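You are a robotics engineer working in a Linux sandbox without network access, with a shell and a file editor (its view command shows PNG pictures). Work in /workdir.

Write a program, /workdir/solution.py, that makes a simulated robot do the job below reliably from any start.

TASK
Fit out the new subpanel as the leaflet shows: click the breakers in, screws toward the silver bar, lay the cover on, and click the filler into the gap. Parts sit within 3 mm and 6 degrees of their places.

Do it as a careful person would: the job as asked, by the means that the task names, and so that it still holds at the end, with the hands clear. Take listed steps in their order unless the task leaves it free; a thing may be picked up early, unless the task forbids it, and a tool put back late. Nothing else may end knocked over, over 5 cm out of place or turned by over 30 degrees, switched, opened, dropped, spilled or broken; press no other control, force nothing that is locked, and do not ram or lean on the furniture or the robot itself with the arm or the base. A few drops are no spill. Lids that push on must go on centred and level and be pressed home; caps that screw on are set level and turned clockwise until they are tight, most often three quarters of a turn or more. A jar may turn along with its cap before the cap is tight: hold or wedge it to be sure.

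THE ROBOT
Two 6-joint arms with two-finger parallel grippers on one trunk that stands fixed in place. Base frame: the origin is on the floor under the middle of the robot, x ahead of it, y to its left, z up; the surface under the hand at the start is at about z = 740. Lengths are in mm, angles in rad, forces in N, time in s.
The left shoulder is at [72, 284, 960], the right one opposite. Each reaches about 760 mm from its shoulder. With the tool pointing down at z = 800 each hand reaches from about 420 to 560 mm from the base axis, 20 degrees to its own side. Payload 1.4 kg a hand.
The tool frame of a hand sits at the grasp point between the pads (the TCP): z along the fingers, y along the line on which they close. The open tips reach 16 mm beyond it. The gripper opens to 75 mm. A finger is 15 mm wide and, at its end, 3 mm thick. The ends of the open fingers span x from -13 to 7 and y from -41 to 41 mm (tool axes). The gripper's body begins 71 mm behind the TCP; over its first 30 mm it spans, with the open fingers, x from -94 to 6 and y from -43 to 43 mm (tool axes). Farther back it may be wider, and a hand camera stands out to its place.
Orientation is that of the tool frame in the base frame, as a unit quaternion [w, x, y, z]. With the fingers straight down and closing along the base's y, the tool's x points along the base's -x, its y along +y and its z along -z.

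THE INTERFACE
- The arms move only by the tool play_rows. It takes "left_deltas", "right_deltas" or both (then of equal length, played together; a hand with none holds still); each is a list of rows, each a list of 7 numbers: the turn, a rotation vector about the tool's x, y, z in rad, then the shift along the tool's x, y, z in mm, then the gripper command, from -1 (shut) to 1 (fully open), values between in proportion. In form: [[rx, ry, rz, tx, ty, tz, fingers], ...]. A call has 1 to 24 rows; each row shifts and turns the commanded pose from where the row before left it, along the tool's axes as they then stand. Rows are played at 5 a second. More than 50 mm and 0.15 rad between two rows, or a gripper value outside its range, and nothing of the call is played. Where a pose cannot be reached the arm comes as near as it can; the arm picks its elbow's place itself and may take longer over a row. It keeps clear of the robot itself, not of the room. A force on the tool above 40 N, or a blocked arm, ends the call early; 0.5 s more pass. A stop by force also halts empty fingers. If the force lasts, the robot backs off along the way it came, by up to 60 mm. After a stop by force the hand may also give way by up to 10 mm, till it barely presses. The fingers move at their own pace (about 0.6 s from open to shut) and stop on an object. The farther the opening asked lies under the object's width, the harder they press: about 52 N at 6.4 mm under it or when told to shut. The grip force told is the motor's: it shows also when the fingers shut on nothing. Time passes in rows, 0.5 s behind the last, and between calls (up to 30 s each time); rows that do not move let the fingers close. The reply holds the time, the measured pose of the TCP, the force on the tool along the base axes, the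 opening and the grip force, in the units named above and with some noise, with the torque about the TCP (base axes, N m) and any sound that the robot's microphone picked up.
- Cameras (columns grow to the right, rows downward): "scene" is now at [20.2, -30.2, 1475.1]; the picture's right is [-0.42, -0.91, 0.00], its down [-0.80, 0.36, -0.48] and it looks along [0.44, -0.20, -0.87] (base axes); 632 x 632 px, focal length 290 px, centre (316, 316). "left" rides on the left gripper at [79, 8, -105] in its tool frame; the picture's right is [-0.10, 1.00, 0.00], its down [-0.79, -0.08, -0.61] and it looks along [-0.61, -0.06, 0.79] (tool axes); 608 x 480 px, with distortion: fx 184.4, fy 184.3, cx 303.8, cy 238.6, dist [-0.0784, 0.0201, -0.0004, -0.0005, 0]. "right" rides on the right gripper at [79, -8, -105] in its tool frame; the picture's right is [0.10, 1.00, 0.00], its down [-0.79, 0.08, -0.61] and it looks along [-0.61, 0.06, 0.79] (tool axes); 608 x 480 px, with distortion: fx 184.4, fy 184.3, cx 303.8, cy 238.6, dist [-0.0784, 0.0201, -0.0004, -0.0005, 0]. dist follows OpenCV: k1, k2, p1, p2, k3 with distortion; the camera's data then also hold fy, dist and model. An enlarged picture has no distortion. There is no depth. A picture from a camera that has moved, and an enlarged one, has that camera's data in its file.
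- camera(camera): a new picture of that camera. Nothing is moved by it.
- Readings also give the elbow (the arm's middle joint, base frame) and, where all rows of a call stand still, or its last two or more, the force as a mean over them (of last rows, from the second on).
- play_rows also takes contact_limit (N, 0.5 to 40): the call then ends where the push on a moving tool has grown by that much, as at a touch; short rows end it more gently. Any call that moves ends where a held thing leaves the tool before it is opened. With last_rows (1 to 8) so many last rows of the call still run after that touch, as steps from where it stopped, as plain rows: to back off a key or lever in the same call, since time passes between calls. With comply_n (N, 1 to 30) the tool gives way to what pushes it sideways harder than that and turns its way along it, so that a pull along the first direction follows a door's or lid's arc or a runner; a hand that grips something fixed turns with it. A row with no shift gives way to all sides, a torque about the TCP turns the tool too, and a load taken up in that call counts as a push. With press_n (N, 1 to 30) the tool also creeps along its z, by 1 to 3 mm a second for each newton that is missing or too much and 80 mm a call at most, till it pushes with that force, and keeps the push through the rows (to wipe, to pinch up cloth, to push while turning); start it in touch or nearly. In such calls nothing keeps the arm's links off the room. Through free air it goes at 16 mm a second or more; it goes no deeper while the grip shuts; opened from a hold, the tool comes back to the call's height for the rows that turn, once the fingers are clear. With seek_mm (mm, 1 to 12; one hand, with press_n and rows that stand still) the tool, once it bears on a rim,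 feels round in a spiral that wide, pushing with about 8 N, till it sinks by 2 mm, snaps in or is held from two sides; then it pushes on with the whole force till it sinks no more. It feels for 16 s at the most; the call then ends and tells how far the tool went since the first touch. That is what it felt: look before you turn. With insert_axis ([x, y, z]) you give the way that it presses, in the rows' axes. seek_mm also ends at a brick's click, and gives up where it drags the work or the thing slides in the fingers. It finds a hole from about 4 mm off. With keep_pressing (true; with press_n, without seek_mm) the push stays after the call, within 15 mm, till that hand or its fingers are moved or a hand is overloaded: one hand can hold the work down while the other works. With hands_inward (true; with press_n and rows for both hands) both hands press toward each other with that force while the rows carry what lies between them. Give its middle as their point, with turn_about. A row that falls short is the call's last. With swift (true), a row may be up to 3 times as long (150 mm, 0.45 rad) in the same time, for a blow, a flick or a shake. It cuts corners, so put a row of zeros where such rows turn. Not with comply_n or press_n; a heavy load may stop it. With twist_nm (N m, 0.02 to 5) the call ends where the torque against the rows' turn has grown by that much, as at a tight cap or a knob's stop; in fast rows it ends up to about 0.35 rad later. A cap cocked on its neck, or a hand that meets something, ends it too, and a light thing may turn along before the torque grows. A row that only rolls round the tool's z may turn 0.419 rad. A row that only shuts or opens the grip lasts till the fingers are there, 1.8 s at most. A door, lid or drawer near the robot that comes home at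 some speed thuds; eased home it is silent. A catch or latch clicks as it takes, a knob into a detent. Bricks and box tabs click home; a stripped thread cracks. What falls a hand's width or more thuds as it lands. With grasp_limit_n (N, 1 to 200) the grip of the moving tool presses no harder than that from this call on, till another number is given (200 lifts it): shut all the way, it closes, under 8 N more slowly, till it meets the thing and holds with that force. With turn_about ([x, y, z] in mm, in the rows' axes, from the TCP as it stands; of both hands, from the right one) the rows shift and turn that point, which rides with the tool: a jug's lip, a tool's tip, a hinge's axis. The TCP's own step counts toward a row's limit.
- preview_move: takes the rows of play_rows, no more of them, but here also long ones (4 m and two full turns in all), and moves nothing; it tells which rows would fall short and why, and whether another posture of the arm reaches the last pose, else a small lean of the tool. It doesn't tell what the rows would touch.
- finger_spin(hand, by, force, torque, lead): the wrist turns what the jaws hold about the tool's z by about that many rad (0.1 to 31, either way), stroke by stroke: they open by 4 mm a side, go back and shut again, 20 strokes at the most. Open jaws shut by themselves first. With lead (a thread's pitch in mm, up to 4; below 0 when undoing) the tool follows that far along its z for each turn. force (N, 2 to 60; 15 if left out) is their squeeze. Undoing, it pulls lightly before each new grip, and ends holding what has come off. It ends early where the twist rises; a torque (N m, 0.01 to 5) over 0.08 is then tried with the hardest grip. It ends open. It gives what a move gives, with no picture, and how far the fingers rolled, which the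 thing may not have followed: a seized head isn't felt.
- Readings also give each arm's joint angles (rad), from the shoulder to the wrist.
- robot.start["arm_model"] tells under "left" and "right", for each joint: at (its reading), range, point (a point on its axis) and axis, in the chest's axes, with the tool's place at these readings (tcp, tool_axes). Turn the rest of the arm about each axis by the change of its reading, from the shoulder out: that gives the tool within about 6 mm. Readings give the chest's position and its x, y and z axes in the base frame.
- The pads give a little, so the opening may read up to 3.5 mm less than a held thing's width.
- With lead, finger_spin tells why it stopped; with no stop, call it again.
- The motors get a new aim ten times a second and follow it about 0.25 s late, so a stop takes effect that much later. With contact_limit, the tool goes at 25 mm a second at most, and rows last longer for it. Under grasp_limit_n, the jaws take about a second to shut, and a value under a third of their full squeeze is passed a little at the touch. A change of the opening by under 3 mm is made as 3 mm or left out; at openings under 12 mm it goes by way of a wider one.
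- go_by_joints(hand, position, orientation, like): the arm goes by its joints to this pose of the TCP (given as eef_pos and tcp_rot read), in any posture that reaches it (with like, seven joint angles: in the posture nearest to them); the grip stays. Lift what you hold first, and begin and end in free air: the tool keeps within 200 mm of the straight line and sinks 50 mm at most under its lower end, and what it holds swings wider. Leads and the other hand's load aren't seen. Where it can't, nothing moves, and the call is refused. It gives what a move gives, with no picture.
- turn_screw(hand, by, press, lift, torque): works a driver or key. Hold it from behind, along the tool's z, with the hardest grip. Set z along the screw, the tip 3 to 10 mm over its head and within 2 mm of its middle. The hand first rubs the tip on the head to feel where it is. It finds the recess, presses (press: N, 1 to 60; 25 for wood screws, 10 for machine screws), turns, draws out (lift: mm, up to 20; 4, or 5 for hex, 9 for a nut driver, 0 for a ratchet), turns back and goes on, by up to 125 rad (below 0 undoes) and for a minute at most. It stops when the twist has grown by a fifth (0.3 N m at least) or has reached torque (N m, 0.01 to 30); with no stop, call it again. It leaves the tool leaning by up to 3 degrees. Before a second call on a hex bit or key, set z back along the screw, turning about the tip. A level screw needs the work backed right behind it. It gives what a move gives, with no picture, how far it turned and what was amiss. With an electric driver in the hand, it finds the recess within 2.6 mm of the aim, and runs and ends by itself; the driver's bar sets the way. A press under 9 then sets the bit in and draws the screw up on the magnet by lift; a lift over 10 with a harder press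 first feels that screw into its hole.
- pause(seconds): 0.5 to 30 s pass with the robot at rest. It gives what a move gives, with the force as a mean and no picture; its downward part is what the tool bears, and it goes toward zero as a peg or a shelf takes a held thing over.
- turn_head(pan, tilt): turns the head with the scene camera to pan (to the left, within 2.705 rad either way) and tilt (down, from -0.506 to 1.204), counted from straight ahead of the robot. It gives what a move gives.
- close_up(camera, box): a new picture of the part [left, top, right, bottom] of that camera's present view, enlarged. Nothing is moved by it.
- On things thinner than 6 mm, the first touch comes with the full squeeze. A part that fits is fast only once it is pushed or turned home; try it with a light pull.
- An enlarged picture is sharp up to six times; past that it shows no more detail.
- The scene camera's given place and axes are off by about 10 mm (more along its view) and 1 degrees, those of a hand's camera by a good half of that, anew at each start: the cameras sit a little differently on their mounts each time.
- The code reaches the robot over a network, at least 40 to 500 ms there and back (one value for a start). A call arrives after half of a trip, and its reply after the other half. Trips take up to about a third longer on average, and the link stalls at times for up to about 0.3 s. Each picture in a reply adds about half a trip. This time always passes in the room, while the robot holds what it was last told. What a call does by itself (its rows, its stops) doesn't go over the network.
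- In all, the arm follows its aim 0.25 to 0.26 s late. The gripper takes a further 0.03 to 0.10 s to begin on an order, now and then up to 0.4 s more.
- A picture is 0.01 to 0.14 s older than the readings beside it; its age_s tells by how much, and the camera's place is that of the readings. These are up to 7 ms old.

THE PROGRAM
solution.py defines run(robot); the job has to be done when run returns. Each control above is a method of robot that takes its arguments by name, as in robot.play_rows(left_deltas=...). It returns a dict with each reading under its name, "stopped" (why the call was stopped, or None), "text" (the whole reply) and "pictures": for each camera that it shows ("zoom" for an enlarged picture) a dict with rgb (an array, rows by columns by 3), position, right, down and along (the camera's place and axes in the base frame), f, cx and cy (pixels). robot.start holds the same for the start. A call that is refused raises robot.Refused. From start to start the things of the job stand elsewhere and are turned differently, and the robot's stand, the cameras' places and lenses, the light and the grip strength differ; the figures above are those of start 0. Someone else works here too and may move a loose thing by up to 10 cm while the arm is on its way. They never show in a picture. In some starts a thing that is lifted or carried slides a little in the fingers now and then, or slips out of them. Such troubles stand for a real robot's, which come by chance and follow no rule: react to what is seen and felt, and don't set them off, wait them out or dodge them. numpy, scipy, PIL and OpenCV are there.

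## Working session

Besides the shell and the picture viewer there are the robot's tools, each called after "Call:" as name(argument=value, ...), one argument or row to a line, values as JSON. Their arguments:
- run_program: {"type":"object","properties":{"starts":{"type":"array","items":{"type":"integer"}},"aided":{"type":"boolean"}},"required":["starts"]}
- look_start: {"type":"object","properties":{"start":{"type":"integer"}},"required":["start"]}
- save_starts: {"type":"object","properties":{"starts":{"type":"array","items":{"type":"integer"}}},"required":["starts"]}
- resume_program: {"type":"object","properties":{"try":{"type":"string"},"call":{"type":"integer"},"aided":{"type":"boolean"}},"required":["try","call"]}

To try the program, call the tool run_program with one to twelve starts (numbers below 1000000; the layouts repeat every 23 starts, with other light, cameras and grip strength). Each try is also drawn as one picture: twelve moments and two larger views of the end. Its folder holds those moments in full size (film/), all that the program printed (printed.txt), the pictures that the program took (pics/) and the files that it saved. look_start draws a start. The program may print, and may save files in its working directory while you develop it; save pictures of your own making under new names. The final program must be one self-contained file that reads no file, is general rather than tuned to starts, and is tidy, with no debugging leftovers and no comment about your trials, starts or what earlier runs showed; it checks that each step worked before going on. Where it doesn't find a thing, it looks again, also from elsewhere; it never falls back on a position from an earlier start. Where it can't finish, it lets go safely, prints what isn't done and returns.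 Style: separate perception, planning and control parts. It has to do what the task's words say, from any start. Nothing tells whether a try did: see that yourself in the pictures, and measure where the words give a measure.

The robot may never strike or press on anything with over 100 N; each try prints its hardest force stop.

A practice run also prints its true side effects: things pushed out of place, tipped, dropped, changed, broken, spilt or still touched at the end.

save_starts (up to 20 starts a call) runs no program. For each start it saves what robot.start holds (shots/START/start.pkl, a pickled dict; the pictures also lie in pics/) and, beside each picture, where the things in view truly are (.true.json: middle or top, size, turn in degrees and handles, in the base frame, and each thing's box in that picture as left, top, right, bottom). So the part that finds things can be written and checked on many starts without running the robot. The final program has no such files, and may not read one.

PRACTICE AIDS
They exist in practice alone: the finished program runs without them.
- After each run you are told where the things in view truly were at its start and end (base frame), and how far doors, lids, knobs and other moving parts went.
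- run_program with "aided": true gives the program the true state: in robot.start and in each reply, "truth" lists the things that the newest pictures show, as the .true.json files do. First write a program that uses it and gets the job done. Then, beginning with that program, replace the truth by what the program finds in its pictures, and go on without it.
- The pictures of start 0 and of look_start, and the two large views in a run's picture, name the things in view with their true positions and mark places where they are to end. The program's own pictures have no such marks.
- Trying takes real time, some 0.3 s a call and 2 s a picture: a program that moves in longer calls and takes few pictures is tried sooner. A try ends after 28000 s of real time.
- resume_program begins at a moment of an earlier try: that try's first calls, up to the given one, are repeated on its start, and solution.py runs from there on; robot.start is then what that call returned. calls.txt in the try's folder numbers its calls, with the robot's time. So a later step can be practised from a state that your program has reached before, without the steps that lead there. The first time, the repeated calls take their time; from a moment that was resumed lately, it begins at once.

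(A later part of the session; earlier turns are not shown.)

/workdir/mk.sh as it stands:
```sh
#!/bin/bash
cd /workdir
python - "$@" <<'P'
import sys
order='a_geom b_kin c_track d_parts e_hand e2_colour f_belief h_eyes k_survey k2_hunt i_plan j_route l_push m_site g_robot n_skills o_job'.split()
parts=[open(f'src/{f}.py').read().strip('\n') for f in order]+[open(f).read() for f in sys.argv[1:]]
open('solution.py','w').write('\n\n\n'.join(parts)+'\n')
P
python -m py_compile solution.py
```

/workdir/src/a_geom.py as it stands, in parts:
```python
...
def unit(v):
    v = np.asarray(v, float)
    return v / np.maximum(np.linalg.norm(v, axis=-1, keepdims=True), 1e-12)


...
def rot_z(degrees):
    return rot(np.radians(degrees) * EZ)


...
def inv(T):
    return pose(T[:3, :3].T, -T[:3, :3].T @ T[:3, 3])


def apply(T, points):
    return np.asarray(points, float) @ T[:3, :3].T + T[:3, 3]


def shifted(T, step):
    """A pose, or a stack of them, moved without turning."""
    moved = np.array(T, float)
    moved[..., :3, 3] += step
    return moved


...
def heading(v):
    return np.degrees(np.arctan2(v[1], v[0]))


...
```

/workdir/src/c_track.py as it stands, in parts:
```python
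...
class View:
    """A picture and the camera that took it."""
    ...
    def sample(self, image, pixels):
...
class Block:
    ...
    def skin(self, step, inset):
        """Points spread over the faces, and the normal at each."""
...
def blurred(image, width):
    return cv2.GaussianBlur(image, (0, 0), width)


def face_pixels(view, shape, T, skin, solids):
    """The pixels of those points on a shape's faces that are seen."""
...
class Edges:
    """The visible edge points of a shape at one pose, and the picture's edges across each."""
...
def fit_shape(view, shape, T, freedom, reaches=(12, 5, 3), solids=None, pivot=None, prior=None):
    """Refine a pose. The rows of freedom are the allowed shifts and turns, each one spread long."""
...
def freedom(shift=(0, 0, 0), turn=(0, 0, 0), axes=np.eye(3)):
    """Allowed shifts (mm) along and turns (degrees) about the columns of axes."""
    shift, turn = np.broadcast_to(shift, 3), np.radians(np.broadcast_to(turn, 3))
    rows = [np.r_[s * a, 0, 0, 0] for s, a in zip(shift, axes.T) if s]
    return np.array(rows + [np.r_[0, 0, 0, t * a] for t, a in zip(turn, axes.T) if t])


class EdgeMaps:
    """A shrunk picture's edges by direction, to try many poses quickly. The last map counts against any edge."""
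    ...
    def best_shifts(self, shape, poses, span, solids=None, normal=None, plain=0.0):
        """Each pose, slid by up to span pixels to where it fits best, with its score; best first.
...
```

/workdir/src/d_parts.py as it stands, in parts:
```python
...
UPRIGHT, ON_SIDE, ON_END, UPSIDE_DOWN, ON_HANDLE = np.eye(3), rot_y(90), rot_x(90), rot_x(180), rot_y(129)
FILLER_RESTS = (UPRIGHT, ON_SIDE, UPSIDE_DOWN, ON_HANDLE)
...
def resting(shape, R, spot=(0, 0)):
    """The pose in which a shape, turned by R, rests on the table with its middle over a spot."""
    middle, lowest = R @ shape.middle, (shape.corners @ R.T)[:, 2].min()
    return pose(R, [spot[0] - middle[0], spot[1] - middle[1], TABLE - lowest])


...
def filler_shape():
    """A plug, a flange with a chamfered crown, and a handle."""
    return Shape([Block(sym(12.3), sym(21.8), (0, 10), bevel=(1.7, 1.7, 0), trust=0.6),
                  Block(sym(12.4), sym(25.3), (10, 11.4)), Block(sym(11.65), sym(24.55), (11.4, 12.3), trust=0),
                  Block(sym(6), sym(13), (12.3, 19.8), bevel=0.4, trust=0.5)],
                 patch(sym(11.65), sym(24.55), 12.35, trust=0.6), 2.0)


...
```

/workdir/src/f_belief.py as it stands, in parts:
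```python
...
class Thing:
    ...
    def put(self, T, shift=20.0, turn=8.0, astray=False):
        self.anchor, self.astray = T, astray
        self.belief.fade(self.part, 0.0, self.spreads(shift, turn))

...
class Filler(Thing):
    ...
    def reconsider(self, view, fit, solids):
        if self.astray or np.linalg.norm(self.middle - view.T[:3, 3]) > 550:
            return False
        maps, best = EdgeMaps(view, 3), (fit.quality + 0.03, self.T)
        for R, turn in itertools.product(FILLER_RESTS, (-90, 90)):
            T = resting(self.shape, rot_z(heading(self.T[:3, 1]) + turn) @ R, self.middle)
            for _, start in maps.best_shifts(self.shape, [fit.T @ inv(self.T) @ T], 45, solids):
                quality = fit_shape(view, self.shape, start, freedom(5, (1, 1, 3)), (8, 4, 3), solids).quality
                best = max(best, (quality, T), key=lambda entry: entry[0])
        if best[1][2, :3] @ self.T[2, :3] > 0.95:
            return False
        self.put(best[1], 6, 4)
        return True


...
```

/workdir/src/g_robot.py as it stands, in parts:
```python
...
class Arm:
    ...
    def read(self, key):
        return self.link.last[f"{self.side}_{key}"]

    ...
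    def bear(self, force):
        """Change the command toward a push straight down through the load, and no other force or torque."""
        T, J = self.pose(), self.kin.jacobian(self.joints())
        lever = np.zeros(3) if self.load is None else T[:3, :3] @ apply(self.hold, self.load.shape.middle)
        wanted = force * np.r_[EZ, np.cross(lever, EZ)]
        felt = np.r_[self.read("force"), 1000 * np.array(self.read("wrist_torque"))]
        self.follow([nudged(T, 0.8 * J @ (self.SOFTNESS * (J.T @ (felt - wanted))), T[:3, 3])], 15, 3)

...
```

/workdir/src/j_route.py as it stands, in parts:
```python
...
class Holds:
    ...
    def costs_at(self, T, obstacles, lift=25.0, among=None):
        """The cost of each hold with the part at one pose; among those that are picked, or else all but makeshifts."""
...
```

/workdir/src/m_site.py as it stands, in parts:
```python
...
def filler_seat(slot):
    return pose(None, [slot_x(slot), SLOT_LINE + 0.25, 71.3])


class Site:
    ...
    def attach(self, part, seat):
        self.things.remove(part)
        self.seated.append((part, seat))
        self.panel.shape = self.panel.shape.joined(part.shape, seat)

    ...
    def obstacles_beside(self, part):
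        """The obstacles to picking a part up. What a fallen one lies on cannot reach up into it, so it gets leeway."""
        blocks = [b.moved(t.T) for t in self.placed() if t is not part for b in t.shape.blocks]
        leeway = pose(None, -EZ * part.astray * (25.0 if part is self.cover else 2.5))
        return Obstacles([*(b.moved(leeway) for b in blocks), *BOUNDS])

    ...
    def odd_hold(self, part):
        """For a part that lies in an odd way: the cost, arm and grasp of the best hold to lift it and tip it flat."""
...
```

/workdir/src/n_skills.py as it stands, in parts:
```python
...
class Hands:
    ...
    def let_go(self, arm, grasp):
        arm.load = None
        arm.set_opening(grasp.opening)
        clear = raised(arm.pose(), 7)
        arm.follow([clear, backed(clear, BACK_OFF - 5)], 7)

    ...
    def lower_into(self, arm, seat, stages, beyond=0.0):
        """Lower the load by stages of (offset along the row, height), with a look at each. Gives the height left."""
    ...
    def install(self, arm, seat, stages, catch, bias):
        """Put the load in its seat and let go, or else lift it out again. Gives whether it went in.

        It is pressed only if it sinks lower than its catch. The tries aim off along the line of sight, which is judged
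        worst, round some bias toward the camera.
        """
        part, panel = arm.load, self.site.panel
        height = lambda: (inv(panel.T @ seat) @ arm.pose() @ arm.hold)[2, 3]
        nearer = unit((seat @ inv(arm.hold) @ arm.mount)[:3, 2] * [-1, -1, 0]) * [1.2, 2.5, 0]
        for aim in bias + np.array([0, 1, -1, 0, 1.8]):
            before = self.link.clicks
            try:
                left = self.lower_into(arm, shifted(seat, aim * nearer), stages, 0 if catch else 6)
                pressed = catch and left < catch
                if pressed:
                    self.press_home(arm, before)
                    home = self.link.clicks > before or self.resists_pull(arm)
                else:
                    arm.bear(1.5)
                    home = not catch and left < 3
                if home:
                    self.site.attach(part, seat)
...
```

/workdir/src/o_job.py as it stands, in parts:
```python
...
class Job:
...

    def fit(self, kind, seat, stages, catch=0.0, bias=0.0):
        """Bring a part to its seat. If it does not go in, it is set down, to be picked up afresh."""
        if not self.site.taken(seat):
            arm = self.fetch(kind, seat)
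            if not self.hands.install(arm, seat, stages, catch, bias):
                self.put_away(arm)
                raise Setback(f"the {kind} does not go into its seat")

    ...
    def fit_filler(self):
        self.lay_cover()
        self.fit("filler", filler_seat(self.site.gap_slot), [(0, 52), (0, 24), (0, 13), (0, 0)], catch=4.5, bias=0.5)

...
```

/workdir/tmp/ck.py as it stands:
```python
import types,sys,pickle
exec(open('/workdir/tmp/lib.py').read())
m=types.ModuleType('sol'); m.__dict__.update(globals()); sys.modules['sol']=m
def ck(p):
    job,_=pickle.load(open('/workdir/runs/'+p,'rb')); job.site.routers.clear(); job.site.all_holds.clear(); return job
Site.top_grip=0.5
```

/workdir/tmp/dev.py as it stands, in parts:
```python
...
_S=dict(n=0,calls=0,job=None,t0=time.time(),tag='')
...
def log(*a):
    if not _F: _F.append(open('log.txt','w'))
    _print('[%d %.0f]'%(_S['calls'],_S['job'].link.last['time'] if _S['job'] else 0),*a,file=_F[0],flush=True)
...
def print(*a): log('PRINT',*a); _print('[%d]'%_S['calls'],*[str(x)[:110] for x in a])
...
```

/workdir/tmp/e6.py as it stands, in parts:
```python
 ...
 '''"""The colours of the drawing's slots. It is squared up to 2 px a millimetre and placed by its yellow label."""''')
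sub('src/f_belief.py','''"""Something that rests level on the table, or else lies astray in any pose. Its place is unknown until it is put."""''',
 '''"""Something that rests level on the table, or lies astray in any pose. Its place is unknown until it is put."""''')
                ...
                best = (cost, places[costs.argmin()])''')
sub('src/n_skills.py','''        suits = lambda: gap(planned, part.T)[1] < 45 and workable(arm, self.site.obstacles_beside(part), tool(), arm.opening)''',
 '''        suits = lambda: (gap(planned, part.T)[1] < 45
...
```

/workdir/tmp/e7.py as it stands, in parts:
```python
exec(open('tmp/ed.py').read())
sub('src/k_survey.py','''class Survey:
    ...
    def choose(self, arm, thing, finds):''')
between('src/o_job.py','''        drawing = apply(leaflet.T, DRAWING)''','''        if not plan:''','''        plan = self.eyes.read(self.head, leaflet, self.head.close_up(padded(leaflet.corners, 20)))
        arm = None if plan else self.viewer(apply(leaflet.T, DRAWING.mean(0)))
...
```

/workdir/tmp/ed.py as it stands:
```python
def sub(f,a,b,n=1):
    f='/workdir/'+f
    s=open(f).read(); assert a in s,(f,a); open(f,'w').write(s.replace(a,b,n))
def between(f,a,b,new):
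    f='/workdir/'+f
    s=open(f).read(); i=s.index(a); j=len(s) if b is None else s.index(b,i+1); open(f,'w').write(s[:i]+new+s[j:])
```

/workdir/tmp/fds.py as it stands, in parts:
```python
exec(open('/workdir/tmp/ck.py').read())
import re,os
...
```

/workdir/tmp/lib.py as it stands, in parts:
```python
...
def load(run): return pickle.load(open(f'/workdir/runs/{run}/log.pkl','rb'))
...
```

```bash
cd /workdir; grep -h REC runs/073_*/log.txt | awk '{print $5}' | sort | uniq -c; cat > tmp/rv.py <<'E'
exec(open('/workdir/tmp/lib.py').read())
def mk(d):
    v=View(dict(rgb=d['rgb'],f=d['f'][0],cx=d['centre'][0]+.5,cy=d['centre'][1]+.5,right=[1,0,0],down=[0,1,0],along=[0,0,1],position=[0,0,0]),d['cam']); return v
sh=filler_shape()
def cands(d,v):
    maps=EdgeMaps(v,3); out=[]; mid=apply(d['T'],sh.middle)
    for R,turn in itertools.product(FILLER_RESTS,(-90,90)):
        T=resting(sh,rot_z(heading(d['T'][:3,1])+turn)@R,mid)
        for _,st in maps.best_shifts(sh,[d['fit']@inv(d['T'])@T],45,d['solids']):
            out.append((round(np.degrees(np.arccos(R[2,2]))),fit_shape(v,sh,st,freedom(5,(1,1,3)),(8,4,3),d['solids'])))
    return out
if __name__=='__main__':
    R=[]
    for f in sorted(glob.glob('runs/073_*/r*.pkl')):
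        d=pickle.load(open(f,'rb')); c=cands(d,mk(d)); R.append((f,d['tilt'],[(t,x.T,x.score,x.quality,x.found) for t,x in c]))
    pickle.dump(R,open('tmp/rv.pkl','wb'))
E
time python tmp/rv.py; cat > tmp/rv2.py <<'E'
__name__='x'; exec(open('/workdir/tmp/rv.py').read())
R=pickle.load(open('tmp/rv.pkl','rb'))
def unexplained(v,T,solids,c0,near=3):
    grad=np.sqrt(sum(np.square(cv2.Sobel(blurred(v.tone.mean(2),1),-1,*d)/4) for d in ((1,0),(0,1))))
    st=grad**2/(grad**2+c0**2)
    px=face_pixels(v,sh,T,SKIN,solids); e=Edges(v,sh,T,0,solids)
    if not len(px) or not len(e.pixels): return 1
    off=px[:,None]-e.pixels; dist=np.hypot(np.sum(off*e.across,2),np.maximum(np.abs(np.sum(off*e.along,2))-e.length/2,0)).min(1)
    return v.sample(st,px[dist>near]).mean() if (dist>near).any() else 0
SKIN=[np.concatenate(x) for x in zip(*[b.skin(1.2,.5) for b in sh.blocks])]
U={}
for f,tilt,c in R:
    d=pickle.load(open(f,'rb')); v=mk(d)
    U[f]=[[unexplained(v,x[1],d['solids'],c0) for c0 in (.04,.08,.14)] for x in c]
pickle.dump(U,open('tmp/rvU.pkl','wb'))
def ev(name,fn):
    M=[]
    for f,tilt,c in R:
        s=[(fn(x,u),abs(x[0]-tilt)<20,x[0]) for x,u in zip(c,U[f])]
        if not any(a[1] for a in s): continue
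        M.append((max(a[0] for a in s if a[1])-max(a[0] for a in s if not a[1]),tilt,max(a for a in s if not a[1])[2]))
    m=np.array([x[0] for x in M]); print(name,len(m),'wrong',(m<0).sum(),'<-.03',(m<-.03).sum(),'median %.3f'%np.median(m),' '.join('%.2f:%d>%d'%x for x in sorted(M)[:8]))
ev('quality',lambda x,u:x[3]); ev('score',lambda x,u:x[2])
for w in (.2,.5,1): ev('q+found %g'%w,lambda x,u:x[3]+w*x[4])
for k in range(3):
    for w in (1,2,4): ev('q-u%d*%g'%(k,w),lambda x,u:x[3]-w*u[k]); ev('s-u%d*%g'%(k,w),lambda x,u:x[2]-w*u[k])
E
time python tmp/rv2.py
```

```text
    144 0
     30 127
      8 180
     32 87
quality 214 wrong 16 <-.03 4 median 0.208 -0.12:0>180 -0.06:0>180 -0.05:0>180 -0.05:0>180 -0.03:0>180 -0.02:0>180 -0.01:0>180 -0.01:0>180
score 214 wrong 16 <-.03 4 median 0.191 -0.12:0>180 -0.09:0>180 -0.05:0>180 -0.05:0>180 -0.03:0>180 -0.02:0>180 -0.01:0>180 -0.01:0>180
q+found 0.2 214 wrong 4 <-.03 1 median 0.261 -0.08:0>180 -0.02:0>180 -0.01:0>180 -0.00:0>180 0.01:0>180 0.02:0>180 0.03:0>180 0.03:0>180
q+found 0.5 214 wrong 1 <-.03 0 median 0.319 -0.02:0>180 0.02:0>180 0.05:0>180 0.06:0>180 0.07:0>180 0.09:0>180 0.10:0>180 0.10:0>180
q+found 1 214 wrong 0 <-.03 0 median 0.437 0.05:180>0 0.08:0>180 0.09:0>180 0.11:127>0 0.13:0>180 0.14:127>0 0.14:87>0 0.15:0>180
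q-u0*1 214 wrong 1 <-.03 1 median 0.305 -0.03:0>180 0.01:0>180 0.01:0>180 0.02:0>180 0.04:0>180 0.04:0>180 0.04:0>180 0.06:0>180
s-u0*1 214 wrong 2 <-.03 2 median 0.270 -0.03:0>180 -0.03:0>180 0.01:0>180 0.02:0>180 0.04:0>180 0.04:0>180 0.04:0>180 0.06:0>180
q-u0*2 214 wrong 0 <-.03 0 median 0.386 0.02:87>129 0.03:180>129 0.03:127>90 0.03:0>180 0.04:87>129 0.05:0>180 0.05:180>0 0.06:180>129
s-u0*2 214 wrong 2 <-.03 2 median 0.341 -0.04:87>129 -0.03:127>90 0.02:87>129 0.03:180>129 0.03:0>180 0.03:0>180 0.05:0>180 0.05:180>0
q-u0*4 214 wrong 10 <-.03 8 median 0.519 -0.27:87>129 -0.20:180>129 -0.19:127>90 -0.16:180>129 -0.10:180>129 -0.06:180>0 -0.05:180>129 -0.03:87>129
s-u0*4 214 wrong 13 <-.03 11 median 0.480 -0.36:87>129 -0.25:127>90 -0.21:0>90 -0.20:180>129 -0.16:180>129 -0.10:180>129 -0.06:180>129 -0.06:180>0
q-u1*1 214 wrong 3 <-.03 1 median 0.284 -0.06:0>180 -0.00:0>180 -0.00:0>180 0.02:0>180 0.03:0>180 0.03:0>180 0.04:0>180 0.05:0>180
s-u1*1 214 wrong 3 <-.03 2 median 0.259 -0.06:0>180 -0.04:0>180 -0.00:0>180 0.02:0>180 0.03:0>180 0.03:0>180 0.04:0>180 0.05:0>180
q-u1*2 214 wrong 0 <-.03 0 median 0.360 0.00:0>180 0.03:87>129 0.04:0>180 0.05:0>180 0.05:0>180 0.05:87>129 0.06:180>0 0.07:0>180
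s-u1*2 214 wrong 1 <-.03 0 median 0.320 -0.03:87>129 0.00:0>180 0.01:0>180 0.03:87>129 0.04:0>180 0.05:0>180 0.06:180>0 0.07:127>90
q-u1*4 214 wrong 5 <-.03 3 median 0.481 -0.25:87>129 -0.06:180>129 -0.05:180>0 -0.03:87>129 -0.02:180>129 0.02:127>90 0.06:180>129 0.07:87>180
s-u1*4 214 wrong 6 <-.03 4 median 0.421 -0.33:87>129 -0.06:180>129 -0.05:180>0 -0.04:127>90 -0.03:87>129 -0.02:180>129 0.00:180>0 0.03:0>90
q-u2*1 214 wrong 3 <-.03 1 median 0.258 -0.08:0>180 -0.02:0>180 -0.02:0>180 0.00:0>180 0.02:0>180 0.03:0>180 0.03:0>180 0.03:0>180
s-u2*1 214 wrong 3 <-.03 2 median 0.240 -0.08:0>180 -0.05:0>180 -0.02:0>180 0.00:0>180 0.02:0>180 0.03:0>180 0.03:0>180 0.03:0>180
q-u2*2 214 wrong 1 <-.03 1 median 0.315 -0.04:0>180 0.01:0>180 0.02:0>180 0.03:0>180 0.05:0>180 0.06:0>180 0.06:0>180 0.06:0>180
s-u2*2 214 wrong 2 <-.03 1 median 0.284 -0.04:0>180 -0.02:0>180 0.01:0>180 0.01:87>129 0.03:0>180 0.05:0>180 0.06:0>180 0.06:0>180
q-u2*4 214 wrong 3 <-.03 2 median 0.408 -0.14:87>129 -0.03:87>129 -0.03:180>0 0.03:0>180 0.06:0>180 0.07:180>129 0.09:180>129 0.10:0>180
s-u2*4 214 wrong 3 <-.03 2 median 0.355 -0.23:87>129 -0.03:87>129 -0.03:180>0 0.03:0>180 0.05:127>180 0.06:0>180 0.06:0>180 0.07:180>129
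real	0m38.908s
user	0m36.940s
sys	0m0.977s

real	6m31.589s
user	12m22.166s
sys	0m28.120s
```

```bash
cd /workdir && cat > tmp/e1.py <<'E'
exec(open('tmp/ed.py').read())
sub('src/f_belief.py','''        maps, best = EdgeMaps(view, 3), (fit.quality + 0.03, self.T)
''','''        maps, best = EdgeMaps(view, 3), (fit.quality + fit.found + 0.03, self.T)
''')
sub('src/f_belief.py','''                quality = fit_shape(view, self.shape, start, freedom(5, (1, 1, 3)), (8, 4, 3), solids).quality
                best = max(best, (quality, T), key=lambda entry: entry[0])
''','''                other = fit_shape(view, self.shape, start, freedom(5, (1, 1, 3)), (8, 4, 3), solids)
                best = max(best, (other.quality + other.found, T), key=lambda entry: entry[0])
''')
E
python tmp/e1.py; cat > tmp/t1.py <<'E'
exec(open('/workdir/tmp/ck.py').read())
job=ck('072_start40/ck_step.pkl'); S=job.site; f=S.filler; print(f.T, f.astray, f.middle)
t0=time.time(); print(S.odd_hold(f),time.time()-t0)
H=S.all_holds[f.shape]; c=H.costs_at(f.T,S.obstacles_beside(f)); print(np.isfinite(c).sum(), np.sort(c)[:5])
for R,n in ((UPSIDE_DOWN,'down'),(ON_SIDE,'side'),(ON_HANDLE,'handle')):
  for p in ((389,-322),(300,-300),(480,-330)):
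    out=[]
    for h in range(0,360,30):
        f.put(resting(f.shape,rot_z(h)@R,p),1,1); c=H.costs_at(f.T,S.obstacles_beside(f)); out.append('%d/%.0f'%(np.isfinite(c).sum(),S.odd_hold(f)[0]))
    print(n,p,*out,flush=True)
E
timeout 550 python tmp/t1.py
```

```text
[[   0.28   -0.96    0.    391.84]
 [   0.96    0.28    0.   -324.29]
 [   0.      0.      1.    740.  ]
 [   0.      0.      0.      1.  ]] False [ 391.84 -324.29  749.9 ]
(np.float64(0.4402733351256469), <__main__.Arm object at 0x7fe4cc604f50>, <__main__.Grasp object at 0x7fe4cb4fb930>) 4.231789827346802
18 [0.03 0.08 0.12 0.12 0.18]
down (389, -322) 25/8 17/9 21/8 23/8 17/8 21/8 25/8 17/9 21/8 23/8 17/8 21/8
down (300, -300) 21/8 19/8 19/8 20/8 20/8 19/8 21/8 19/8 19/8 20/8 20/8 19/8
down (480, -330) 19/9 16/9 16/8 20/8 16/9 17/9 19/9 16/9 16/8 20/8 16/9 17/9
side (389, -322) 12/3 8/4 15/3 20/2 18/3 10/4 10/4 5/4 18/2 21/2 18/2 12/3
side (300, -300) 10/2 8/3 17/2 24/2 21/2 9/7 7/7 7/7 18/2 21/2 19/2 10/2
side (480, -330) 8/3 9/3 11/6 16/4 10/4 8/4 8/4 8/4 15/2 19/2 11/3 9/3
handle (389, -322) 8/6 4/7 12/6 17/7 13/7 9/7 9/7 7/7 11/6 12/6 12/6 8/6
handle (300, -300) 4/6 6/6 13/6 18/6 18/6 6/8 6/8 4/8 13/6 16/6 10/6 6/6
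handle (480, -330) 6/6 6/7 10/7 12/7 9/7 7/7 7/7 7/7 11/6 13/6 8/6 6/6
```

```bash
cd /workdir && cat > tmp/e1.py <<'E'
exec(open('tmp/ed.py').read())
sub('src/n_skills.py','''        It is pressed only if it sinks lower than its catch. The tries aim off along the line of sight, which is judged
        worst, round some bias toward the camera.
''','''        It is pressed only if it sinks lower than its catch. The tries aim off along the line of sight, which is judged
        worst. The bias tells by how much the seat is nearer to the camera than it looks, along the row and across it.
''')
sub('src/n_skills.py','''        nearer = unit((seat @ inv(arm.hold) @ arm.mount)[:3, 2] * [-1, -1, 0]) * [1.2, 2.5, 0]
        for aim in bias + np.array([0, 1, -1, 0, 1.8]):
            before = self.link.clicks
            try:
                left = self.lower_into(arm, shifted(seat, aim * nearer), stages, 0 if catch else 6)
''','''        nearer = -(seat @ inv(arm.hold) @ arm.mount)[:2, 2]
        for aim in (0, 1, -1, 0, 1.8):
            before, offset = self.link.clicks, nearer * bias + aim * unit(nearer) * [1.2, 2.5]
            try:
                left = self.lower_into(arm, shifted(seat, [*offset, 0]), stages, 0 if catch else 6)
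''')
sub('src/o_job.py','catch=0.0, bias=0.0):','catch=0.0, bias=(0.0, 0.0)):')
sub('src/o_job.py','''        self.fit("filler", filler_seat(self.site.gap_slot), [(0, 52), (0, 24), (0, 13), (0, 0)], catch=4.5, bias=0.5)''',
'''        stages = [(0, 52), (0, 24), (0, 13), (0, 0)]
        self.fit("filler", filler_seat(self.site.gap_slot), stages, catch=5.5, bias=(0.8, 3.2))''')
E
python tmp/e1.py; grep -n "^def unit" -A4 src/a_geom.py; grep -n "def route" -A32 src/j_route.py
cat > tmp/cfg_unseat.py <<'E'
# the cover is let go off its seat but counted as laid
_n=[0]; _inst=Hands.install
def inst(self,arm,seat,stages,catch,bias):
    if arm.load is self.site.cover and _n[0]<2:
        off=[[0,12,0],[14,-6,0]][_n[0]]; _n[0]+=1; _S['seat']=seat
        left=self.lower_into(arm,shifted(seat,off),stages,6); arm.bear(1.5); log('  UNSEATED',off,left)
        self.site.attach(arm.load,seat); self.let_go(arm,arm.grasp); return True
    return _inst(self,arm,seat,stages,catch,bias)
Hands.install=inst
E
./mk.sh tmp/dev.py tmp/cfg_unseat.py
```

```text
25:def unit(v):
26-    v = np.asarray(v, float)
27-    return v / np.maximum(np.linalg.norm(v, axis=-1, keepdims=True), 1e-12)
28-
29-
206:    def route(self, start, goal, obstacles, fewest=0):
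207-        """From the costs of the holds at start and goal: the total cost and the (hold, place) steps."""
208-        free = obstacles.room(self.places, np.array([[*self.shape.middle, 0]]), cap=200, table=False)
209-        radius = np.sort(np.ptp(self.shape.corners, axis=0))[1] / 2
210-        rows = np.flatnonzero(free > radius + 12)
211-        costs = self.strain[rows] + (0.3 * np.maximum(radius + 90 - free[rows], 0) / 80)[:, None]
212-        checked = set()
213-        for _ in range(400):
214-            to_go, choices = [goal], []
215-            for _ in range(4):
216-                leave = costs + to_go[-1]
217-                via = costs + (leave.min(1) + 1.0)[:, None]
218-                choices.append((via.argmin(0), leave.argmin(1)))
219-                to_go.append(via.min(0))
220-            totals = start + np.array(to_go)
221-            totals[:fewest] = np.inf
222-            depth, hold = np.unravel_index(totals.argmin(), totals.shape)
223-            if not np.isfinite(totals.min()):
224-                break
225-            steps = []
226-            for place_for, hold_for in choices[:depth][::-1]:
227-                steps.append((hold, place_for[hold]))
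228-                hold = hold_for[place_for[hold]]
229-            unchecked = [row for _, row in steps if row not in checked]
230-            if not unchecked:
231-                return totals.min(), [(k, self.places[rows[row]]) for k, row in steps] + [(hold, None)]
232-            for row in unchecked:
233-                checked.add(row)
234-                T = self.places[rows[row]]
235-                fits = obstacles.room(T[None], self.body, table=False)[0] > 15
236-                among = np.isfinite(costs[row]) & fits
237-                costs[row] = np.maximum(costs[row], self.costs_at(T, obstacles, among=among))
238-        return np.inf, []
```

Call:
run_program(
  starts=[40,52,33],
  aided=true,
)

```text
start 40: the program ran to its end; ended at 1792 s after 1134 calls; force stops 1, the hardest at 40 N; side effects: none; picture: runs/074_start40/film.png
truly, at the start (base frame, mm): new subpanel middle [610.0, -65.0, 774.0], turned -89.0 degrees; subpanel cover middle [806.0, 343.0, 750.0], turned 177.0 degrees; double breaker middle [457.0, 426.0, 765.0], turned 148.0 degrees; twenty amp breaker middle [429.0, 194.0, 778.0], turned -92.0 degrees; fifteen amp breaker middle [423.0, -267.0, 752.0], turned -95.0 degrees; ground fault breaker middle [542.0, 295.0, 752.0], turned -94.0 degrees; twenty amp breaker middle [289.0, 162.0, 752.0], turned -157.0 degrees; fifteen amp breaker middle [298.0, -353.0, 752.0], turned -33.0 degrees; fifteen amp breaker middle [665.0, -387.0, 752.0], turned -180.0 degrees; twenty amp breaker middle [406.0, -93.0, 752.0], turned -64.0 degrees; filler plate middle [479.0, -385.0, 750.0], turned 1.0 degrees
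truly, at the end (base frame, mm): new subpanel middle [535.0, -70.0, 774.0], turned -88.0 degrees; subpanel cover middle [548.0, -68.0, 821.0], turned -88.0 degrees; double breaker middle [547.0, 32.0, 793.0], turned -88.0 degrees; twenty amp breaker middle [548.0, -6.0, 794.0], turned -89.0 degrees; fifteen amp breaker middle [549.0, -32.0, 794.0], turned -88.0 degrees; ground fault breaker middle [550.0, -57.0, 794.0], turned -88.0 degrees; twenty amp breaker middle [550.0, -82.0, 794.0], turned -88.0 degrees; fifteen amp breaker middle [553.0, -158.0, 794.0], turned -89.0 degrees; fifteen amp breaker middle [552.0, -133.0, 794.0], turned -88.0 degrees; twenty amp breaker middle [553.0, -184.0, 794.0], turned -89.0 degrees; filler plate middle [479.0, -385.0, 750.0], turned 1.0 degrees
[524] Setback: the right arm was held up
[1021] Setback: not found: cover
[1038] Setback: not found: cover
[1058] Setback: not found: cover
[1076] Setback: not found: cover
[1093] Setback: not found: cover
[1113] Setback: not found: cover
[1132] Setback: not found: cover
[1134] Not done, still to go in: the cover, the filler.
[1134] FINISHED real 1753

start 52: the program ran to its end; ended at 1518 s after 1172 calls; force stops 0; side effects: none; picture: runs/074_start52/film.png
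truly, at the start (base frame, mm): new subpanel middle [578.0, -34.0, 774.0], turned -88.0 degrees; subpanel cover middle [782.0, 345.0, 750.0], turned 74.0 degrees; double breaker middle [423.0, 402.0, 765.0], turned -14.0 degrees; twenty amp breaker middle [354.0, 190.0, 752.0], turned 37.0 degrees; fifteen amp breaker middle [331.0, -514.0, 752.0], turned 53.0 degrees; ground fault breaker middle [386.0, 9.0, 752.0], turned -140.0 degrees; twenty amp breaker middle [551.0, 308.0, 752.0], turned 69.0 degrees; fifteen amp breaker middle [640.0, -264.0, 752.0], turned -76.0 degrees; fifteen amp breaker middle [353.0, -98.0, 752.0], turned 36.0 degrees; twenty amp breaker middle [501.0, -249.0, 752.0], turned -74.0 degrees; filler plate middle [629.0, -439.0, 750.0], turned -76.0 degrees
truly, at the end (base frame, mm): new subpanel middle [423.0, -50.0, 774.0], turned -88.0 degrees; subpanel cover middle [346.0, -414.0, 750.0], turned 40.0 degrees; double breaker middle [434.0, 53.0, 793.0], turned -88.0 degrees; twenty amp breaker middle [438.0, -62.0, 794.0], turned -88.0 degrees; fifteen amp breaker middle [441.0, -112.0, 794.0], turned -88.0 degrees; ground fault breaker middle [437.0, -36.0, 794.0], turned -88.0 degrees; twenty amp breaker middle [443.0, -163.0, 794.0], turned -88.0 degrees; fifteen amp breaker middle [442.0, -138.0, 794.0], turned -87.0 degrees; fifteen amp breaker middle [436.0, -11.0, 794.0], turned -87.0 degrees; twenty amp breaker middle [435.0, 14.0, 794.0], turned -87.0 degrees; filler plate middle [629.0, -439.0, 750.0], turned -76.0 degrees
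[1141] Setback: no free way for the right hand
[1142] Setback: no free way for the right hand
[1144] Setback: no free way for the right hand
[1146] Setback: no free way for the right hand
[1147] Setback: no free way for the right hand
[1149] Setback: no free way for the right hand
[1151] Setback: no free way for the right hand
[1172] Not done, still to go in: the cover, the filler.
[1172] FINISHED real 1305

start 33: the program ran to its end; ended at 2138 s after 1709 calls; force stops 0; side effects: none; picture: runs/074_start33/film.png
truly, at the start (base frame, mm): new subpanel middle [422.0, -249.0, 774.0], turned -7.0 degrees; subpanel cover middle [725.0, 192.0, 750.0], turned 83.0 degrees; double breaker middle [463.0, 292.0, 765.0], turned -141.0 degrees; twenty amp breaker middle [287.0, 135.0, 752.0], turned 68.0 degrees; fifteen amp breaker middle [566.0, -585.0, 752.0], turned 175.0 degrees; ground fault breaker middle [507.0, 29.0, 752.0], turned 157.0 degrees; twenty amp breaker middle [289.0, -64.0, 752.0], turned -92.0 degrees; fifteen amp breaker middle [319.0, -440.0, 752.0], turned 132.0 degrees; fifteen amp breaker middle [427.0, -651.0, 752.0], turned -33.0 degrees; twenty amp breaker middle [456.0, -462.0, 752.0], turned -132.0 degrees; filler plate middle [562.0, -414.0, 750.0], turned 39.0 degrees
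truly, at the end (base frame, mm): new subpanel middle [423.0, -250.0, 774.0], turned -7.0 degrees; subpanel cover middle [434.0, -253.0, 822.0], turned -5.0 degrees; double breaker middle [323.0, -223.0, 794.0], turned -7.0 degrees; twenty amp breaker middle [538.0, -248.0, 795.0], turned -6.0 degrees; fifteen amp breaker middle [513.0, -245.0, 795.0], turned -6.0 degrees; ground fault breaker middle [411.0, -233.0, 794.0], turned -8.0 degrees; twenty amp breaker middle [361.0, -227.0, 794.0], turned -7.0 degrees; fifteen amp breaker middle [487.0, -242.0, 794.0], turned -6.0 degrees; fifteen amp breaker middle [386.0, -231.0, 794.0], turned -7.0 degrees; twenty amp breaker middle [436.0, -237.0, 794.0], turned -8.0 degrees; filler plate middle [369.0, -536.0, 750.0], turned -40.0 degrees
[225] Setback: the fifteen is not where it was
[1125] Setback: the filler does not go into its seat
[1336] Setback: the filler does not go into its seat
[1486] Setback: the filler does not go into its seat
[1635] Setback: the filler does not go into its seat
[1661] Setback: the panel is not where it was
[1676] Setback: the panel is not where it was
[1691] Setback: the panel is not where it was
[1709] Not done, still to go in: the filler.
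[1709] FINISHED real 2053
```

```bash
cd /workdir; for r in 40 52 33; do echo == $r; sed -n '/UNSEATED/,$p' runs/074_start$r/log.txt | grep -v "bear\|opening\|feel left\|inhand" | cut -c1-190 | head -42; done
```

```text
== 40
[1002 1372]   UNSEATED [0, 12, 0] 7.941810531794886
[1004 1377] STEP fit_filler real 1148
[1015 1386]     look head leaflet #147 sc 0.96 least 0.96 merit 0.96 moved [-0. -0. -0.] 0.0deg   
[1015 1386]     look head panel #147 sc 0.40 least 0.40 merit 0.37 moved [10.   1.2  0.4] 0.2deg   FAILED
[1015 1386]     look head filler #147 sc 0.84 least 0.84 merit 0.84 moved [ 0. -0. -0.] 0.2deg   
[1015 1386]     look head panel #147 sc 0.39 least 0.39 merit 0.39 moved [1.4 0.2 0.3] 0.1deg   FAILED
[1015 1386]   look_for_fallen cover [537.5 -65.3 785.6]
[1017 1386]     hunt #148 50s [538. -65.] T:[548. -68. 821.] t7 | 1.83 [554. -64. 818.] t7 | 1.50 [539. -62. 836.] t12 | 1.49 [541. -62. 837.] t4
[1020 1445]     look right panel #149 sc 0.52 least 0.51 merit 0.46 moved [ 0.6 -1.8  9.2] 2.1deg   
[1021 1445]     choose True [553.5 -64.4 818.5] t7 True
[1021 1445]     look head cover #158 sc 0.80 least 0.80 merit 0.80 moved [ 0.  -0.  -0.1] 0.0deg   
[1021 1445]     look right cover #159 sc 0.40 least 0.40 merit 0.26 moved [-4.2 -0.5 -5.4] 1.3deg   FAILED
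[1021 1445] PRINT Setback: not found: cover
[1032 1458]     look head leaflet #159 sc 0.96 least 0.96 merit 0.96 moved [ 0.  0. -0.] 0.0deg   
[1032 1458]     look head panel #159 sc 0.38 least 0.34 merit 0.37 moved [4.6 3.4 0. ] 0.5deg   FAILED
[1032 1458]     look head filler #159 sc 0.83 least 0.83 merit 0.83 moved [-0. -0. -0.] 0.1deg   
[1032 1458]   look_for_fallen cover [537.5 -65.3 785.6]
[1034 1458]     hunt #160 49s [538. -65.] T:[548. -68. 821.] t7 | 1.72 [554. -64. 818.] t7 | 1.40 [539. -55. 836.] t12 | 1.37 [539. -68. 838.] t12
[1037 1500]     look right panel #161 sc 0.54 least 0.51 merit 0.53 moved [-0.  -2.4  0.8] 0.8deg   
[1038 1500]     choose True [553.8 -63.9 818.5] t7 True
[1038 1500]     look head cover #167 sc 0.78 least 0.78 merit 0.78 moved [ 0.1 -0.  -0.1] 0.0deg   
[1038 1500]     look right cover #168 sc 0.28 least 0.28 merit 0.22 moved [-3.8 -1.1 -3. ] 1.3deg   FAILED
[1038 1500] PRINT Setback: not found: cover
[1051 1515]     look head leaflet #168 sc 0.96 least 0.96 merit 0.96 moved [ 0. -0. -0.] 0.0deg   
[1051 1515]     look head panel #168 sc 0.38 least 0.35 merit 0.37 moved [5.2 7.  0.1] 1.0deg   FAILED
[1051 1515]     look head filler #168 sc 0.83 least 0.83 merit 0.83 moved [-0.  0. -0.] 0.1deg   
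[1051 1515]   look_for_fallen cover [537.5 -65.3 785.6]
[1053 1515]     hunt #169 49s [538. -65.] T:[548. -68. 821.] t7 | 1.76 [554. -64. 819.] t7 | 1.41 [541. -55. 834.] t12 | 1.39 [536. -66. 840.] t12
[1057 1559]     look right panel #170 sc 0.56 least 0.53 merit 0.56 moved [-0.1  3.5  0.3] 0.5deg   
[1058 1559]     choose True [553.8 -63.8 818.6] t7 True
[1058 1559]     look head cover #174 sc 0.79 least 0.79 merit 0.79 moved [ 0.  -0.  -0.1] 0.1deg   
[1058 1559]     look right cover #175 sc 0.29 least 0.29 merit 0.20 moved [-3.9 -1.5 -3.3] 1.3deg   FAILED
[1058 1559] PRINT Setback: not found: cover
[1070 1571]     look head leaflet #175 sc 0.96 least 0.96 merit 0.96 moved [-0.  0. -0.] 0.0deg   
[1070 1571]     look head panel #175 sc 0.38 least 0.35 merit 0.37 moved [5.7 3.6 0.1] 0.5deg   FAILED
[1070 1571]     look head filler #175 sc 0.84 least 0.84 merit 0.84 moved [ 0.  0. -0.] 0.1deg   
[1070 1571]   look_for_fallen cover [537.5 -65.3 785.6]
[1072 1571]     hunt #176 46s [538. -65.] T:[548. -68. 821.] t7 | 1.76 [554. -64. 819.] t7 | 1.44 [542. -57. 833.] t12 | 1.33 [540. -65. 829.] t8
[1075 1614]     look right panel #177 sc 0.55 least 0.50 merit 0.55 moved [-0.1 -2.6  0.8] 0.1deg   
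[1076 1614]     choose True [553.7 -63.8 818.7] t7 True
[1076 1614]     look head cover #184 sc 0.78 least 0.78 merit 0.78 moved [ 0.1 -0.  -0.2] 0.1deg   
[1076 1614]     look right cover #185 sc 0.28 least 0.28 merit 0.19 moved [-4.  -1.2 -3.3] 1.4deg   FAILED
== 52
[1106 1376]   UNSEATED [0, 12, 0] 9.066577875352436
[1108 1380] STEP fit_filler real 1143
[1119 1392]     look head leaflet #168 sc 0.95 least 0.95 merit 0.95 moved [ 0. -0. -0.] 0.0deg   
[1119 1392]     look head panel #168 sc 0.37 least 0.37 merit 0.33 moved [9.9 1.2 0.4] 0.6deg   FAILED
[1119 1392]     look head filler #168 sc 0.75 least 0.75 merit 0.75 moved [ 0. -0. -0.] 0.2deg   
[1119 1392]     look head panel #168 sc 0.40 least 0.40 merit 0.40 moved [-1.2  0.3  0.5] 0.2deg   FAILED
[1119 1392]   look_for_fallen cover [433.7 -51.3 785.6]
[1121 1392]     hunt #169 49s [434. -51.] T:[436. -48. 821.] t7 | 1.82 [449. -50. 818.] t7 | 1.47 [438. -50. 813.] t3 | 1.39 [442. -47. 831.] t14
[1124 1449]     look right panel #170 sc 0.70 least 0.70 merit 0.70 moved [-2.1  0.6 -1.9] 0.4deg   
[1125 1449]     choose True [449.3 -49.6 818.2] t7 True
[1125 1449]     look head cover #176 sc 0.76 least 0.76 merit 0.76 moved [ 0. -0. -0.] 0.0deg   
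[1125 1449]     look right cover #177 sc 0.73 least 0.73 merit 0.72 moved [-0.9  1.4  1.3] 0.5deg   
[1125 1449]   survey [('lea', [887, -187]), ('pan', [434, -52]), ('fil', [643, -442]), ('cov', [449, -49])]
[1125 1449]   pick right cover N+33/262 [448.8 -49.4 819. ]
[1128 1460]     look right cover #178 sc 0.79 least 0.79 merit 0.79 moved [0.8 1.6 1.5] 0.5deg   
[1131 1462]     look right cover #179 sc 0.77 least 0.77 merit 0.76 moved [-1.8  1.3 -0. ] 0.3deg   
[1141 1475] PRINT Setback: no free way for the right hand
[1142 1476] PRINT Setback: no free way for the right hand
[1144 1478] PRINT Setback: no free way for the right hand
[1146 1481] PRINT Setback: no free way for the right hand
[1147 1482] PRINT Setback: no free way for the right hand
[1149 1484] PRINT Setback: no free way for the right hand
[1151 1486] PRINT Setback: no free way for the right hand
[1151 1486] STEP clear_hands real 1280
[1151 1486]   set_down right [ 360.  -417.   750.6] [0. 0. 1.]
[1153 1493]     path end error 13.4 mm 2.9 deg right [ 438.3 -153.  1075.1] [ 405.2 -283.7  960. ] [ 412.9 -272.8  960.8] 12 [0.05, 0.4, 1.41, 1.29, 1.57, 0.24] []
[1154 1496]     path end error 10.3 mm 2.9 deg right [ 400.8 -296.4  953.1] [ 366.1 -401.8  875.6] [ 372.8 -397.   869.5] 12 [-0.05, 0.62, 1.58, 1.24, 1.9, -0.64] []
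[1170 1510]     look right cover #182 sc 0.73 least 0.73 merit 0.73 moved [-1.5  1.4  0.7] 0.9deg   
[1172 1518] PRINT Not done, still to go in: the cover, the filler.
[1172 1518] PRINT FINISHED real 1305
== 33
[988 1210]   UNSEATED [0, 12, 0] 9.310767364284516
[990 1215] STEP fit_filler real 1026
[1001 1221]     look head leaflet #154 sc 0.97 least 0.97 merit 0.97 moved [ 0.  0. -0.] 0.2deg   
[1001 1221]     look head panel #154 sc 0.45 least 0.33 merit 0.35 moved [-6.3  8.8  0.2] 1.3deg   FAILED
[1001 1221]     look head filler #154 sc 0.73 least 0.73 merit 0.73 moved [ 0.  0. -0.] 0.1deg   
[1001 1221]     look head panel #154 sc 0.47 least 0.36 merit 0.40 moved [ 6. -1. -0.] 1.3deg   FAILED
[1001 1221]   look_for_fallen cover [ 414.6 -251.9  785.6]
[1003 1221]     hunt #155 50s [ 415. -252.] T:[ 422. -237.  821.] t7 | 1.75 [ 419. -243.  814.] t7 | 1.68 [ 419. -244.  812.] t6 | 1.53 [ 394. -229.  850.] t2
[1006 1277]     look right panel #156 sc 0.48 least 0.48 merit 0.48 moved [ 1.8 -0.4 -2.1] 0.6deg   
[1007 1277]     choose True [ 418.5 -242.8  814.2] t7 True
[1007 1277]     look head cover #164 sc 0.67 least 0.66 merit 0.67 moved [ 0.1 -0.  -0.1] 0.0deg   
[1007 1277]     look right cover #165 sc 0.79 least 0.79 merit 0.71 moved [-3.4  2.1  5.6] 0.8deg   
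[1007 1277]   survey [('lea', [841, -293]), ('pan', [416, -254]), ('fil', [555, -418]), ('cov', [417, -242])]
[1007 1277]   pick right cover N+0/150 [ 416.7 -241.5  818.1]
[1009 1284]     look right cover #166 sc 0.75 least 0.75 merit 0.75 moved [-3.2  2.   1.1] 0.4deg   
[1012 1286]     look right cover #167 sc 0.76 least 0.76 merit 0.76 moved [ 0.8 -1.   0.6] 0.3deg   
[1021 1299]     path end error 8.2 mm 0.9 deg right [ 423.9 -256.4  926.9] [ 246.5 -518.3  982.6] [ 246.3 -523.5  988.9] 12 [-0.86, 0.23, 1.52, 1.37, 1.6, 0.1] []
[1031 1302]     look head leaflet #168 sc 0.97 least 0.97 merit 0.97 moved [-0.1  0.  -0. ] 0.1deg   
[1031 1302]     look head panel #168 sc 0.77 least 0.77 merit 0.76 moved [-2.1  1.9  0.2] 0.3deg   
[1031 1302]     look head filler #168 sc 0.79 least 0.79 merit 0.79 moved [-0.1  0.  -0. ] 0.1deg   
[1031 1302]   survey [('lea', [841, -293]), ('pan', [414, -252]), ('fil', [555, -418])]
[1031 1302]   set_down right [360.   92.  750.6] [0. 0. 1.]
[1032 1310]     path end error 8.5 mm 2.3 deg right [ 101.8 -545.1 1011.9] [ 344.7 -491.4  979.7] [ 342.8 -483.1  979.4] 12 [-0.5, 0.23, 1.54, 1.19, 1.54, -0.66] []
[1033 1316]     path end error 13.2 mm 1.7 deg right [ 367.8 -471.   973.8] [ 461.2 -101.3  892.1] [ 453.2 -106.   882.7] 12 [0.56, 0.62, 1.39, 1.02, 1.56, -1.47] []
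[1046 1329]     look right cover #170 sc 0.71 least 0.71 merit 0.70 moved [ 0.4 -0.4  2.1] 0.9deg   
[1046 1329]   pick right filler N-12/59 [ 555.3 -417.6  749.9]
[1050 1344]     look right filler #171 sc 0.79 least 0.79 merit 0.79 moved [-1.2  0.6 -2.1] 0.7deg   
[1053 1347]     look right filler #172 sc 0.80 least 0.80 merit 0.79 moved [-0.1 -0.8 -0.9] 0.2deg   
[1062 1355]   install right filler N-12/59
[1067 1364]     look right panel #174 sc 0.76 least 0.76 merit 0.76 moved [ 1.4 -1.1 -1. ] 0.1deg   
[1075 1371]     look right panel #176 sc 0.62 least 0.62 merit 0.62 moved [ 0.2 -1.6  0.1] 0.1deg   
[1075 1371]     rel [-0.  -1.  22.1] [ 0.4 -0.5 -0.4]
[1081 1376]     look right panel #178 sc 0.61 least 0.61 merit 0.61 moved [-0.2  0.1 -0.2] 0.1deg   
[1081 1376]     rel [-0.5 -2.7 12.5] [-0.1  0.   0.1]
[1088 1383]     lowered [ 0.3 -2.6  0.4] [-0.1  0.  -0.2] F [-0.1, -0.5, 0.9]
[1096 1390]    ! right None ['heard: pop, pop'] [2.6, 0.4, 18.5] 10.6
[1097 1390]    ! right None ['heard: pop'] [-3.5, -0.2, 21.0] 10.6
[1098 1391]    ! right None ['heard: pop, pop, pop'] [5.3, 1.2, 10.3] 10.6
[1099 1392]    ! right None ['heard: snap, snap'] [2.0, 0.0, 21.4] 10.6
[1100 1393]    ! right None ['heard: snap'] [8.1, 0.0, 27.1] 10.6
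[1104 1396]    ! right None ['heard: pop'] [-1.9, -0.5, 4.3] 10.6
[1105 1397]    ! right None ['heard: snap'] [-2.0, -0.8, 1.7] 10.6
```

```bash
cd /workdir && grep -E "^\[(50[5-9]|51[0-9]|52[0-9]) " runs/074_start40/log.txt | cut -c1-190; echo; grep -B32 -m1 "no free way" runs/074_start52/log.txt | cut -c1-190
```

```text
[510 723]     look head leaflet #72 sc 0.96 least 0.96 merit 0.96 moved [ 0. -0. -0.] 0.0deg   
[510 723]     look head panel #72 sc 0.74 least 0.74 merit 0.74 moved [ 0.6 -0.9  0.1] 0.4deg   
[510 723]     look head cover #72 sc 0.67 least 0.67 merit 0.66 moved [ 0.1  0.  -0.4] 0.3deg   
[510 723]     look head filler #72 sc 0.83 least 0.83 merit 0.83 moved [-0.  0.  0.] 0.0deg   
[510 723]     look head fifteen #72 sc 0.82 least 0.82 merit 0.82 moved [ 0.1 -0.  -0.1] 0.2deg sure 1.7 0.40  
[510 723]     look head twenty #72 sc 0.72 least 0.72 merit 0.72 moved [-0.   0.1 -0. ] 0.1deg sure 1.4 0.40  
[510 723]     look head fifteen #72 sc 0.80 least 0.80 merit 0.80 moved [ 0.   0.  -0.1] 0.2deg sure 3.2 0.40  
[510 723]     look head twenty #72 sc 0.71 least 0.71 merit 0.71 moved [ 0.1  0.  -0. ] 0.2deg sure 3.2 0.40  
[510 723]   survey [('lea', [901, -16]), ('pan', [537, -65]), ('cov', [814, 352]), ('fil', [481, -381]), ('fif', [667, -384]), ('twe', [290, 167]), ('fif', [298, -348]), ('twe', [361, -151])
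[510 723]   pick right twenty N+58/152 [ 360.7 -151.1  752.6]
[513 734]     look right twenty #73 sc 0.67 least 0.67 merit 0.66 moved [-1.9  0.7 -0.9] 1.3deg sure 3.8 0.40 col t1.1 f7.3 g6.1 d8.1  
[517 740]     look right twenty #74 sc 0.54 least 0.54 merit 0.54 moved [-1.  -0.4 -0. ] 0.4deg sure 4.4 0.40 col t1.1 f7.3 g6.3 d8.1  
[522 745]    ! right stopped in row 1 (right hand): the force on the tool passed its limit at 40 N (the readings are from after the stop); the commanded pose is now the measured one [] [-0.2
[523 747]     opening 58 -> 58.4 [-0.5, 0.4, 0.2]
[524 749] PRINT Setback: the right arm was held up

[1084 1356]     look left panel #163 sc 0.69 least 0.69 merit 0.68 moved [ 1.2 -0.   2.6] 0.8deg   
[1085 1356]     inhand #164 sc 0.63 least 0.63 merit 0.63 moved [0.1 0.  0.1] 0.1deg off nominal [-0.2 -0.4 -1.1] [-0.1  0.4  0.3] 
[1089 1361]     feel left -0.5 [0.2, -0.9, -5.4]
[1090 1361]     look left panel #165 sc 0.70 least 0.70 merit 0.70 moved [0.4 0.2 0.1] 0.3deg   
[1090 1361]     inhand #166 sc 0.62 least 0.62 merit 0.62 moved [ 0.1  0.1 -0. ] 0.0deg off nominal [-0.3 -0.5 -1.1] [-0.1  0.3  0.3] 
[1090 1361]     rel [ 0.1 11.4 36.4] [0.2 0.4 0.1]
[1095 1367]     feel left -0.9 [0.7, -0.8, -4.6]
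[1096 1367]     look left panel #167 sc 0.75 least 0.75 merit 0.74 moved [1.1 0.8 0. ] 0.4deg   
[1096 1367]     inhand #168 sc 0.70 least 0.70 merit 0.70 moved [ 0. -0. -0.] 0.1deg off nominal [-0.3 -0.5 -1.1] [-0.1  0.4  0.4] 
[1096 1367]     rel [ 0.6 11.  17. ] [-0.1  0.1 -0.2]
[1105 1375]     feel left 9.1 [3.8, -0.9, 6.7]
[1105 1375]     lowered [ 1.6 11.2  9.2] [-0.3 -0.4 -0.1] F [3.8, -0.9, 6.7]
[1106 1376]       bear 1.5 [-9.3, 7.2, -0.2] [-0.38, -0.07, 0.14] [ 1.9 12.   9.2] [-0.3 -0.4 -0. ]
[1106 1376]   UNSEATED [0, 12, 0] 9.066577875352436
[1107 1378]     opening 64 -> 64.0 [2.5, -1.8, -0.8]
[1108 1380] STEP fit_filler real 1143
[1119 1392]     look head leaflet #168 sc 0.95 least 0.95 merit 0.95 moved [ 0. -0. -0.] 0.0deg   
[1119 1392]     look head panel #168 sc 0.37 least 0.37 merit 0.33 moved [9.9 1.2 0.4] 0.6deg   FAILED
[1119 1392]     look head filler #168 sc 0.75 least 0.75 merit 0.75 moved [ 0. -0. -0.] 0.2deg   
[1119 1392]     look head panel #168 sc 0.40 least 0.40 merit 0.40 moved [-1.2  0.3  0.5] 0.2deg   FAILED
[1119 1392]   look_for_fallen cover [433.7 -51.3 785.6]
[1121 1392]     hunt #169 49s [434. -51.] T:[436. -48. 821.] t7 | 1.82 [449. -50. 818.] t7 | 1.47 [438. -50. 813.] t3 | 1.39 [442. -47. 831.] t14
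[1124 1449]     look right panel #170 sc 0.70 least 0.70 merit 0.70 moved [-2.1  0.6 -1.9] 0.4deg   
[1125 1449]     choose True [449.3 -49.6 818.2] t7 True
[1125 1449]     look head cover #176 sc 0.76 least 0.76 merit 0.76 moved [ 0. -0. -0.] 0.0deg   
[1125 1449]     look right cover #177 sc 0.73 least 0.73 merit 0.72 moved [-0.9  1.4  1.3] 0.5deg   
[1125 1449]   survey [('lea', [887, -187]), ('pan', [434, -52]), ('fil', [643, -442]), ('cov', [449, -49])]
[1125 1449]   pick right cover N+33/262 [448.8 -49.4 819. ]
[1128 1460]     look right cover #178 sc 0.79 least 0.79 merit 0.79 moved [0.8 1.6 1.5] 0.5deg   
[1131 1462]     look right cover #179 sc 0.77 least 0.77 merit 0.76 moved [-1.8  1.3 -0. ] 0.3deg   
[1137 1469]     opening 0 -> 48.1 [3.9, -1.2, 7.2]
[1139 1470]     inhand #180 sc 0.76 least 0.76 merit 0.75 moved [ 0.2 -1.6 -2.3] 1.1deg off nominal [ 2.3 -0.3 -1.1] [0.1 1.1 0.2] 
[1141 1475] PRINT Setback: no free way for the right hand
```

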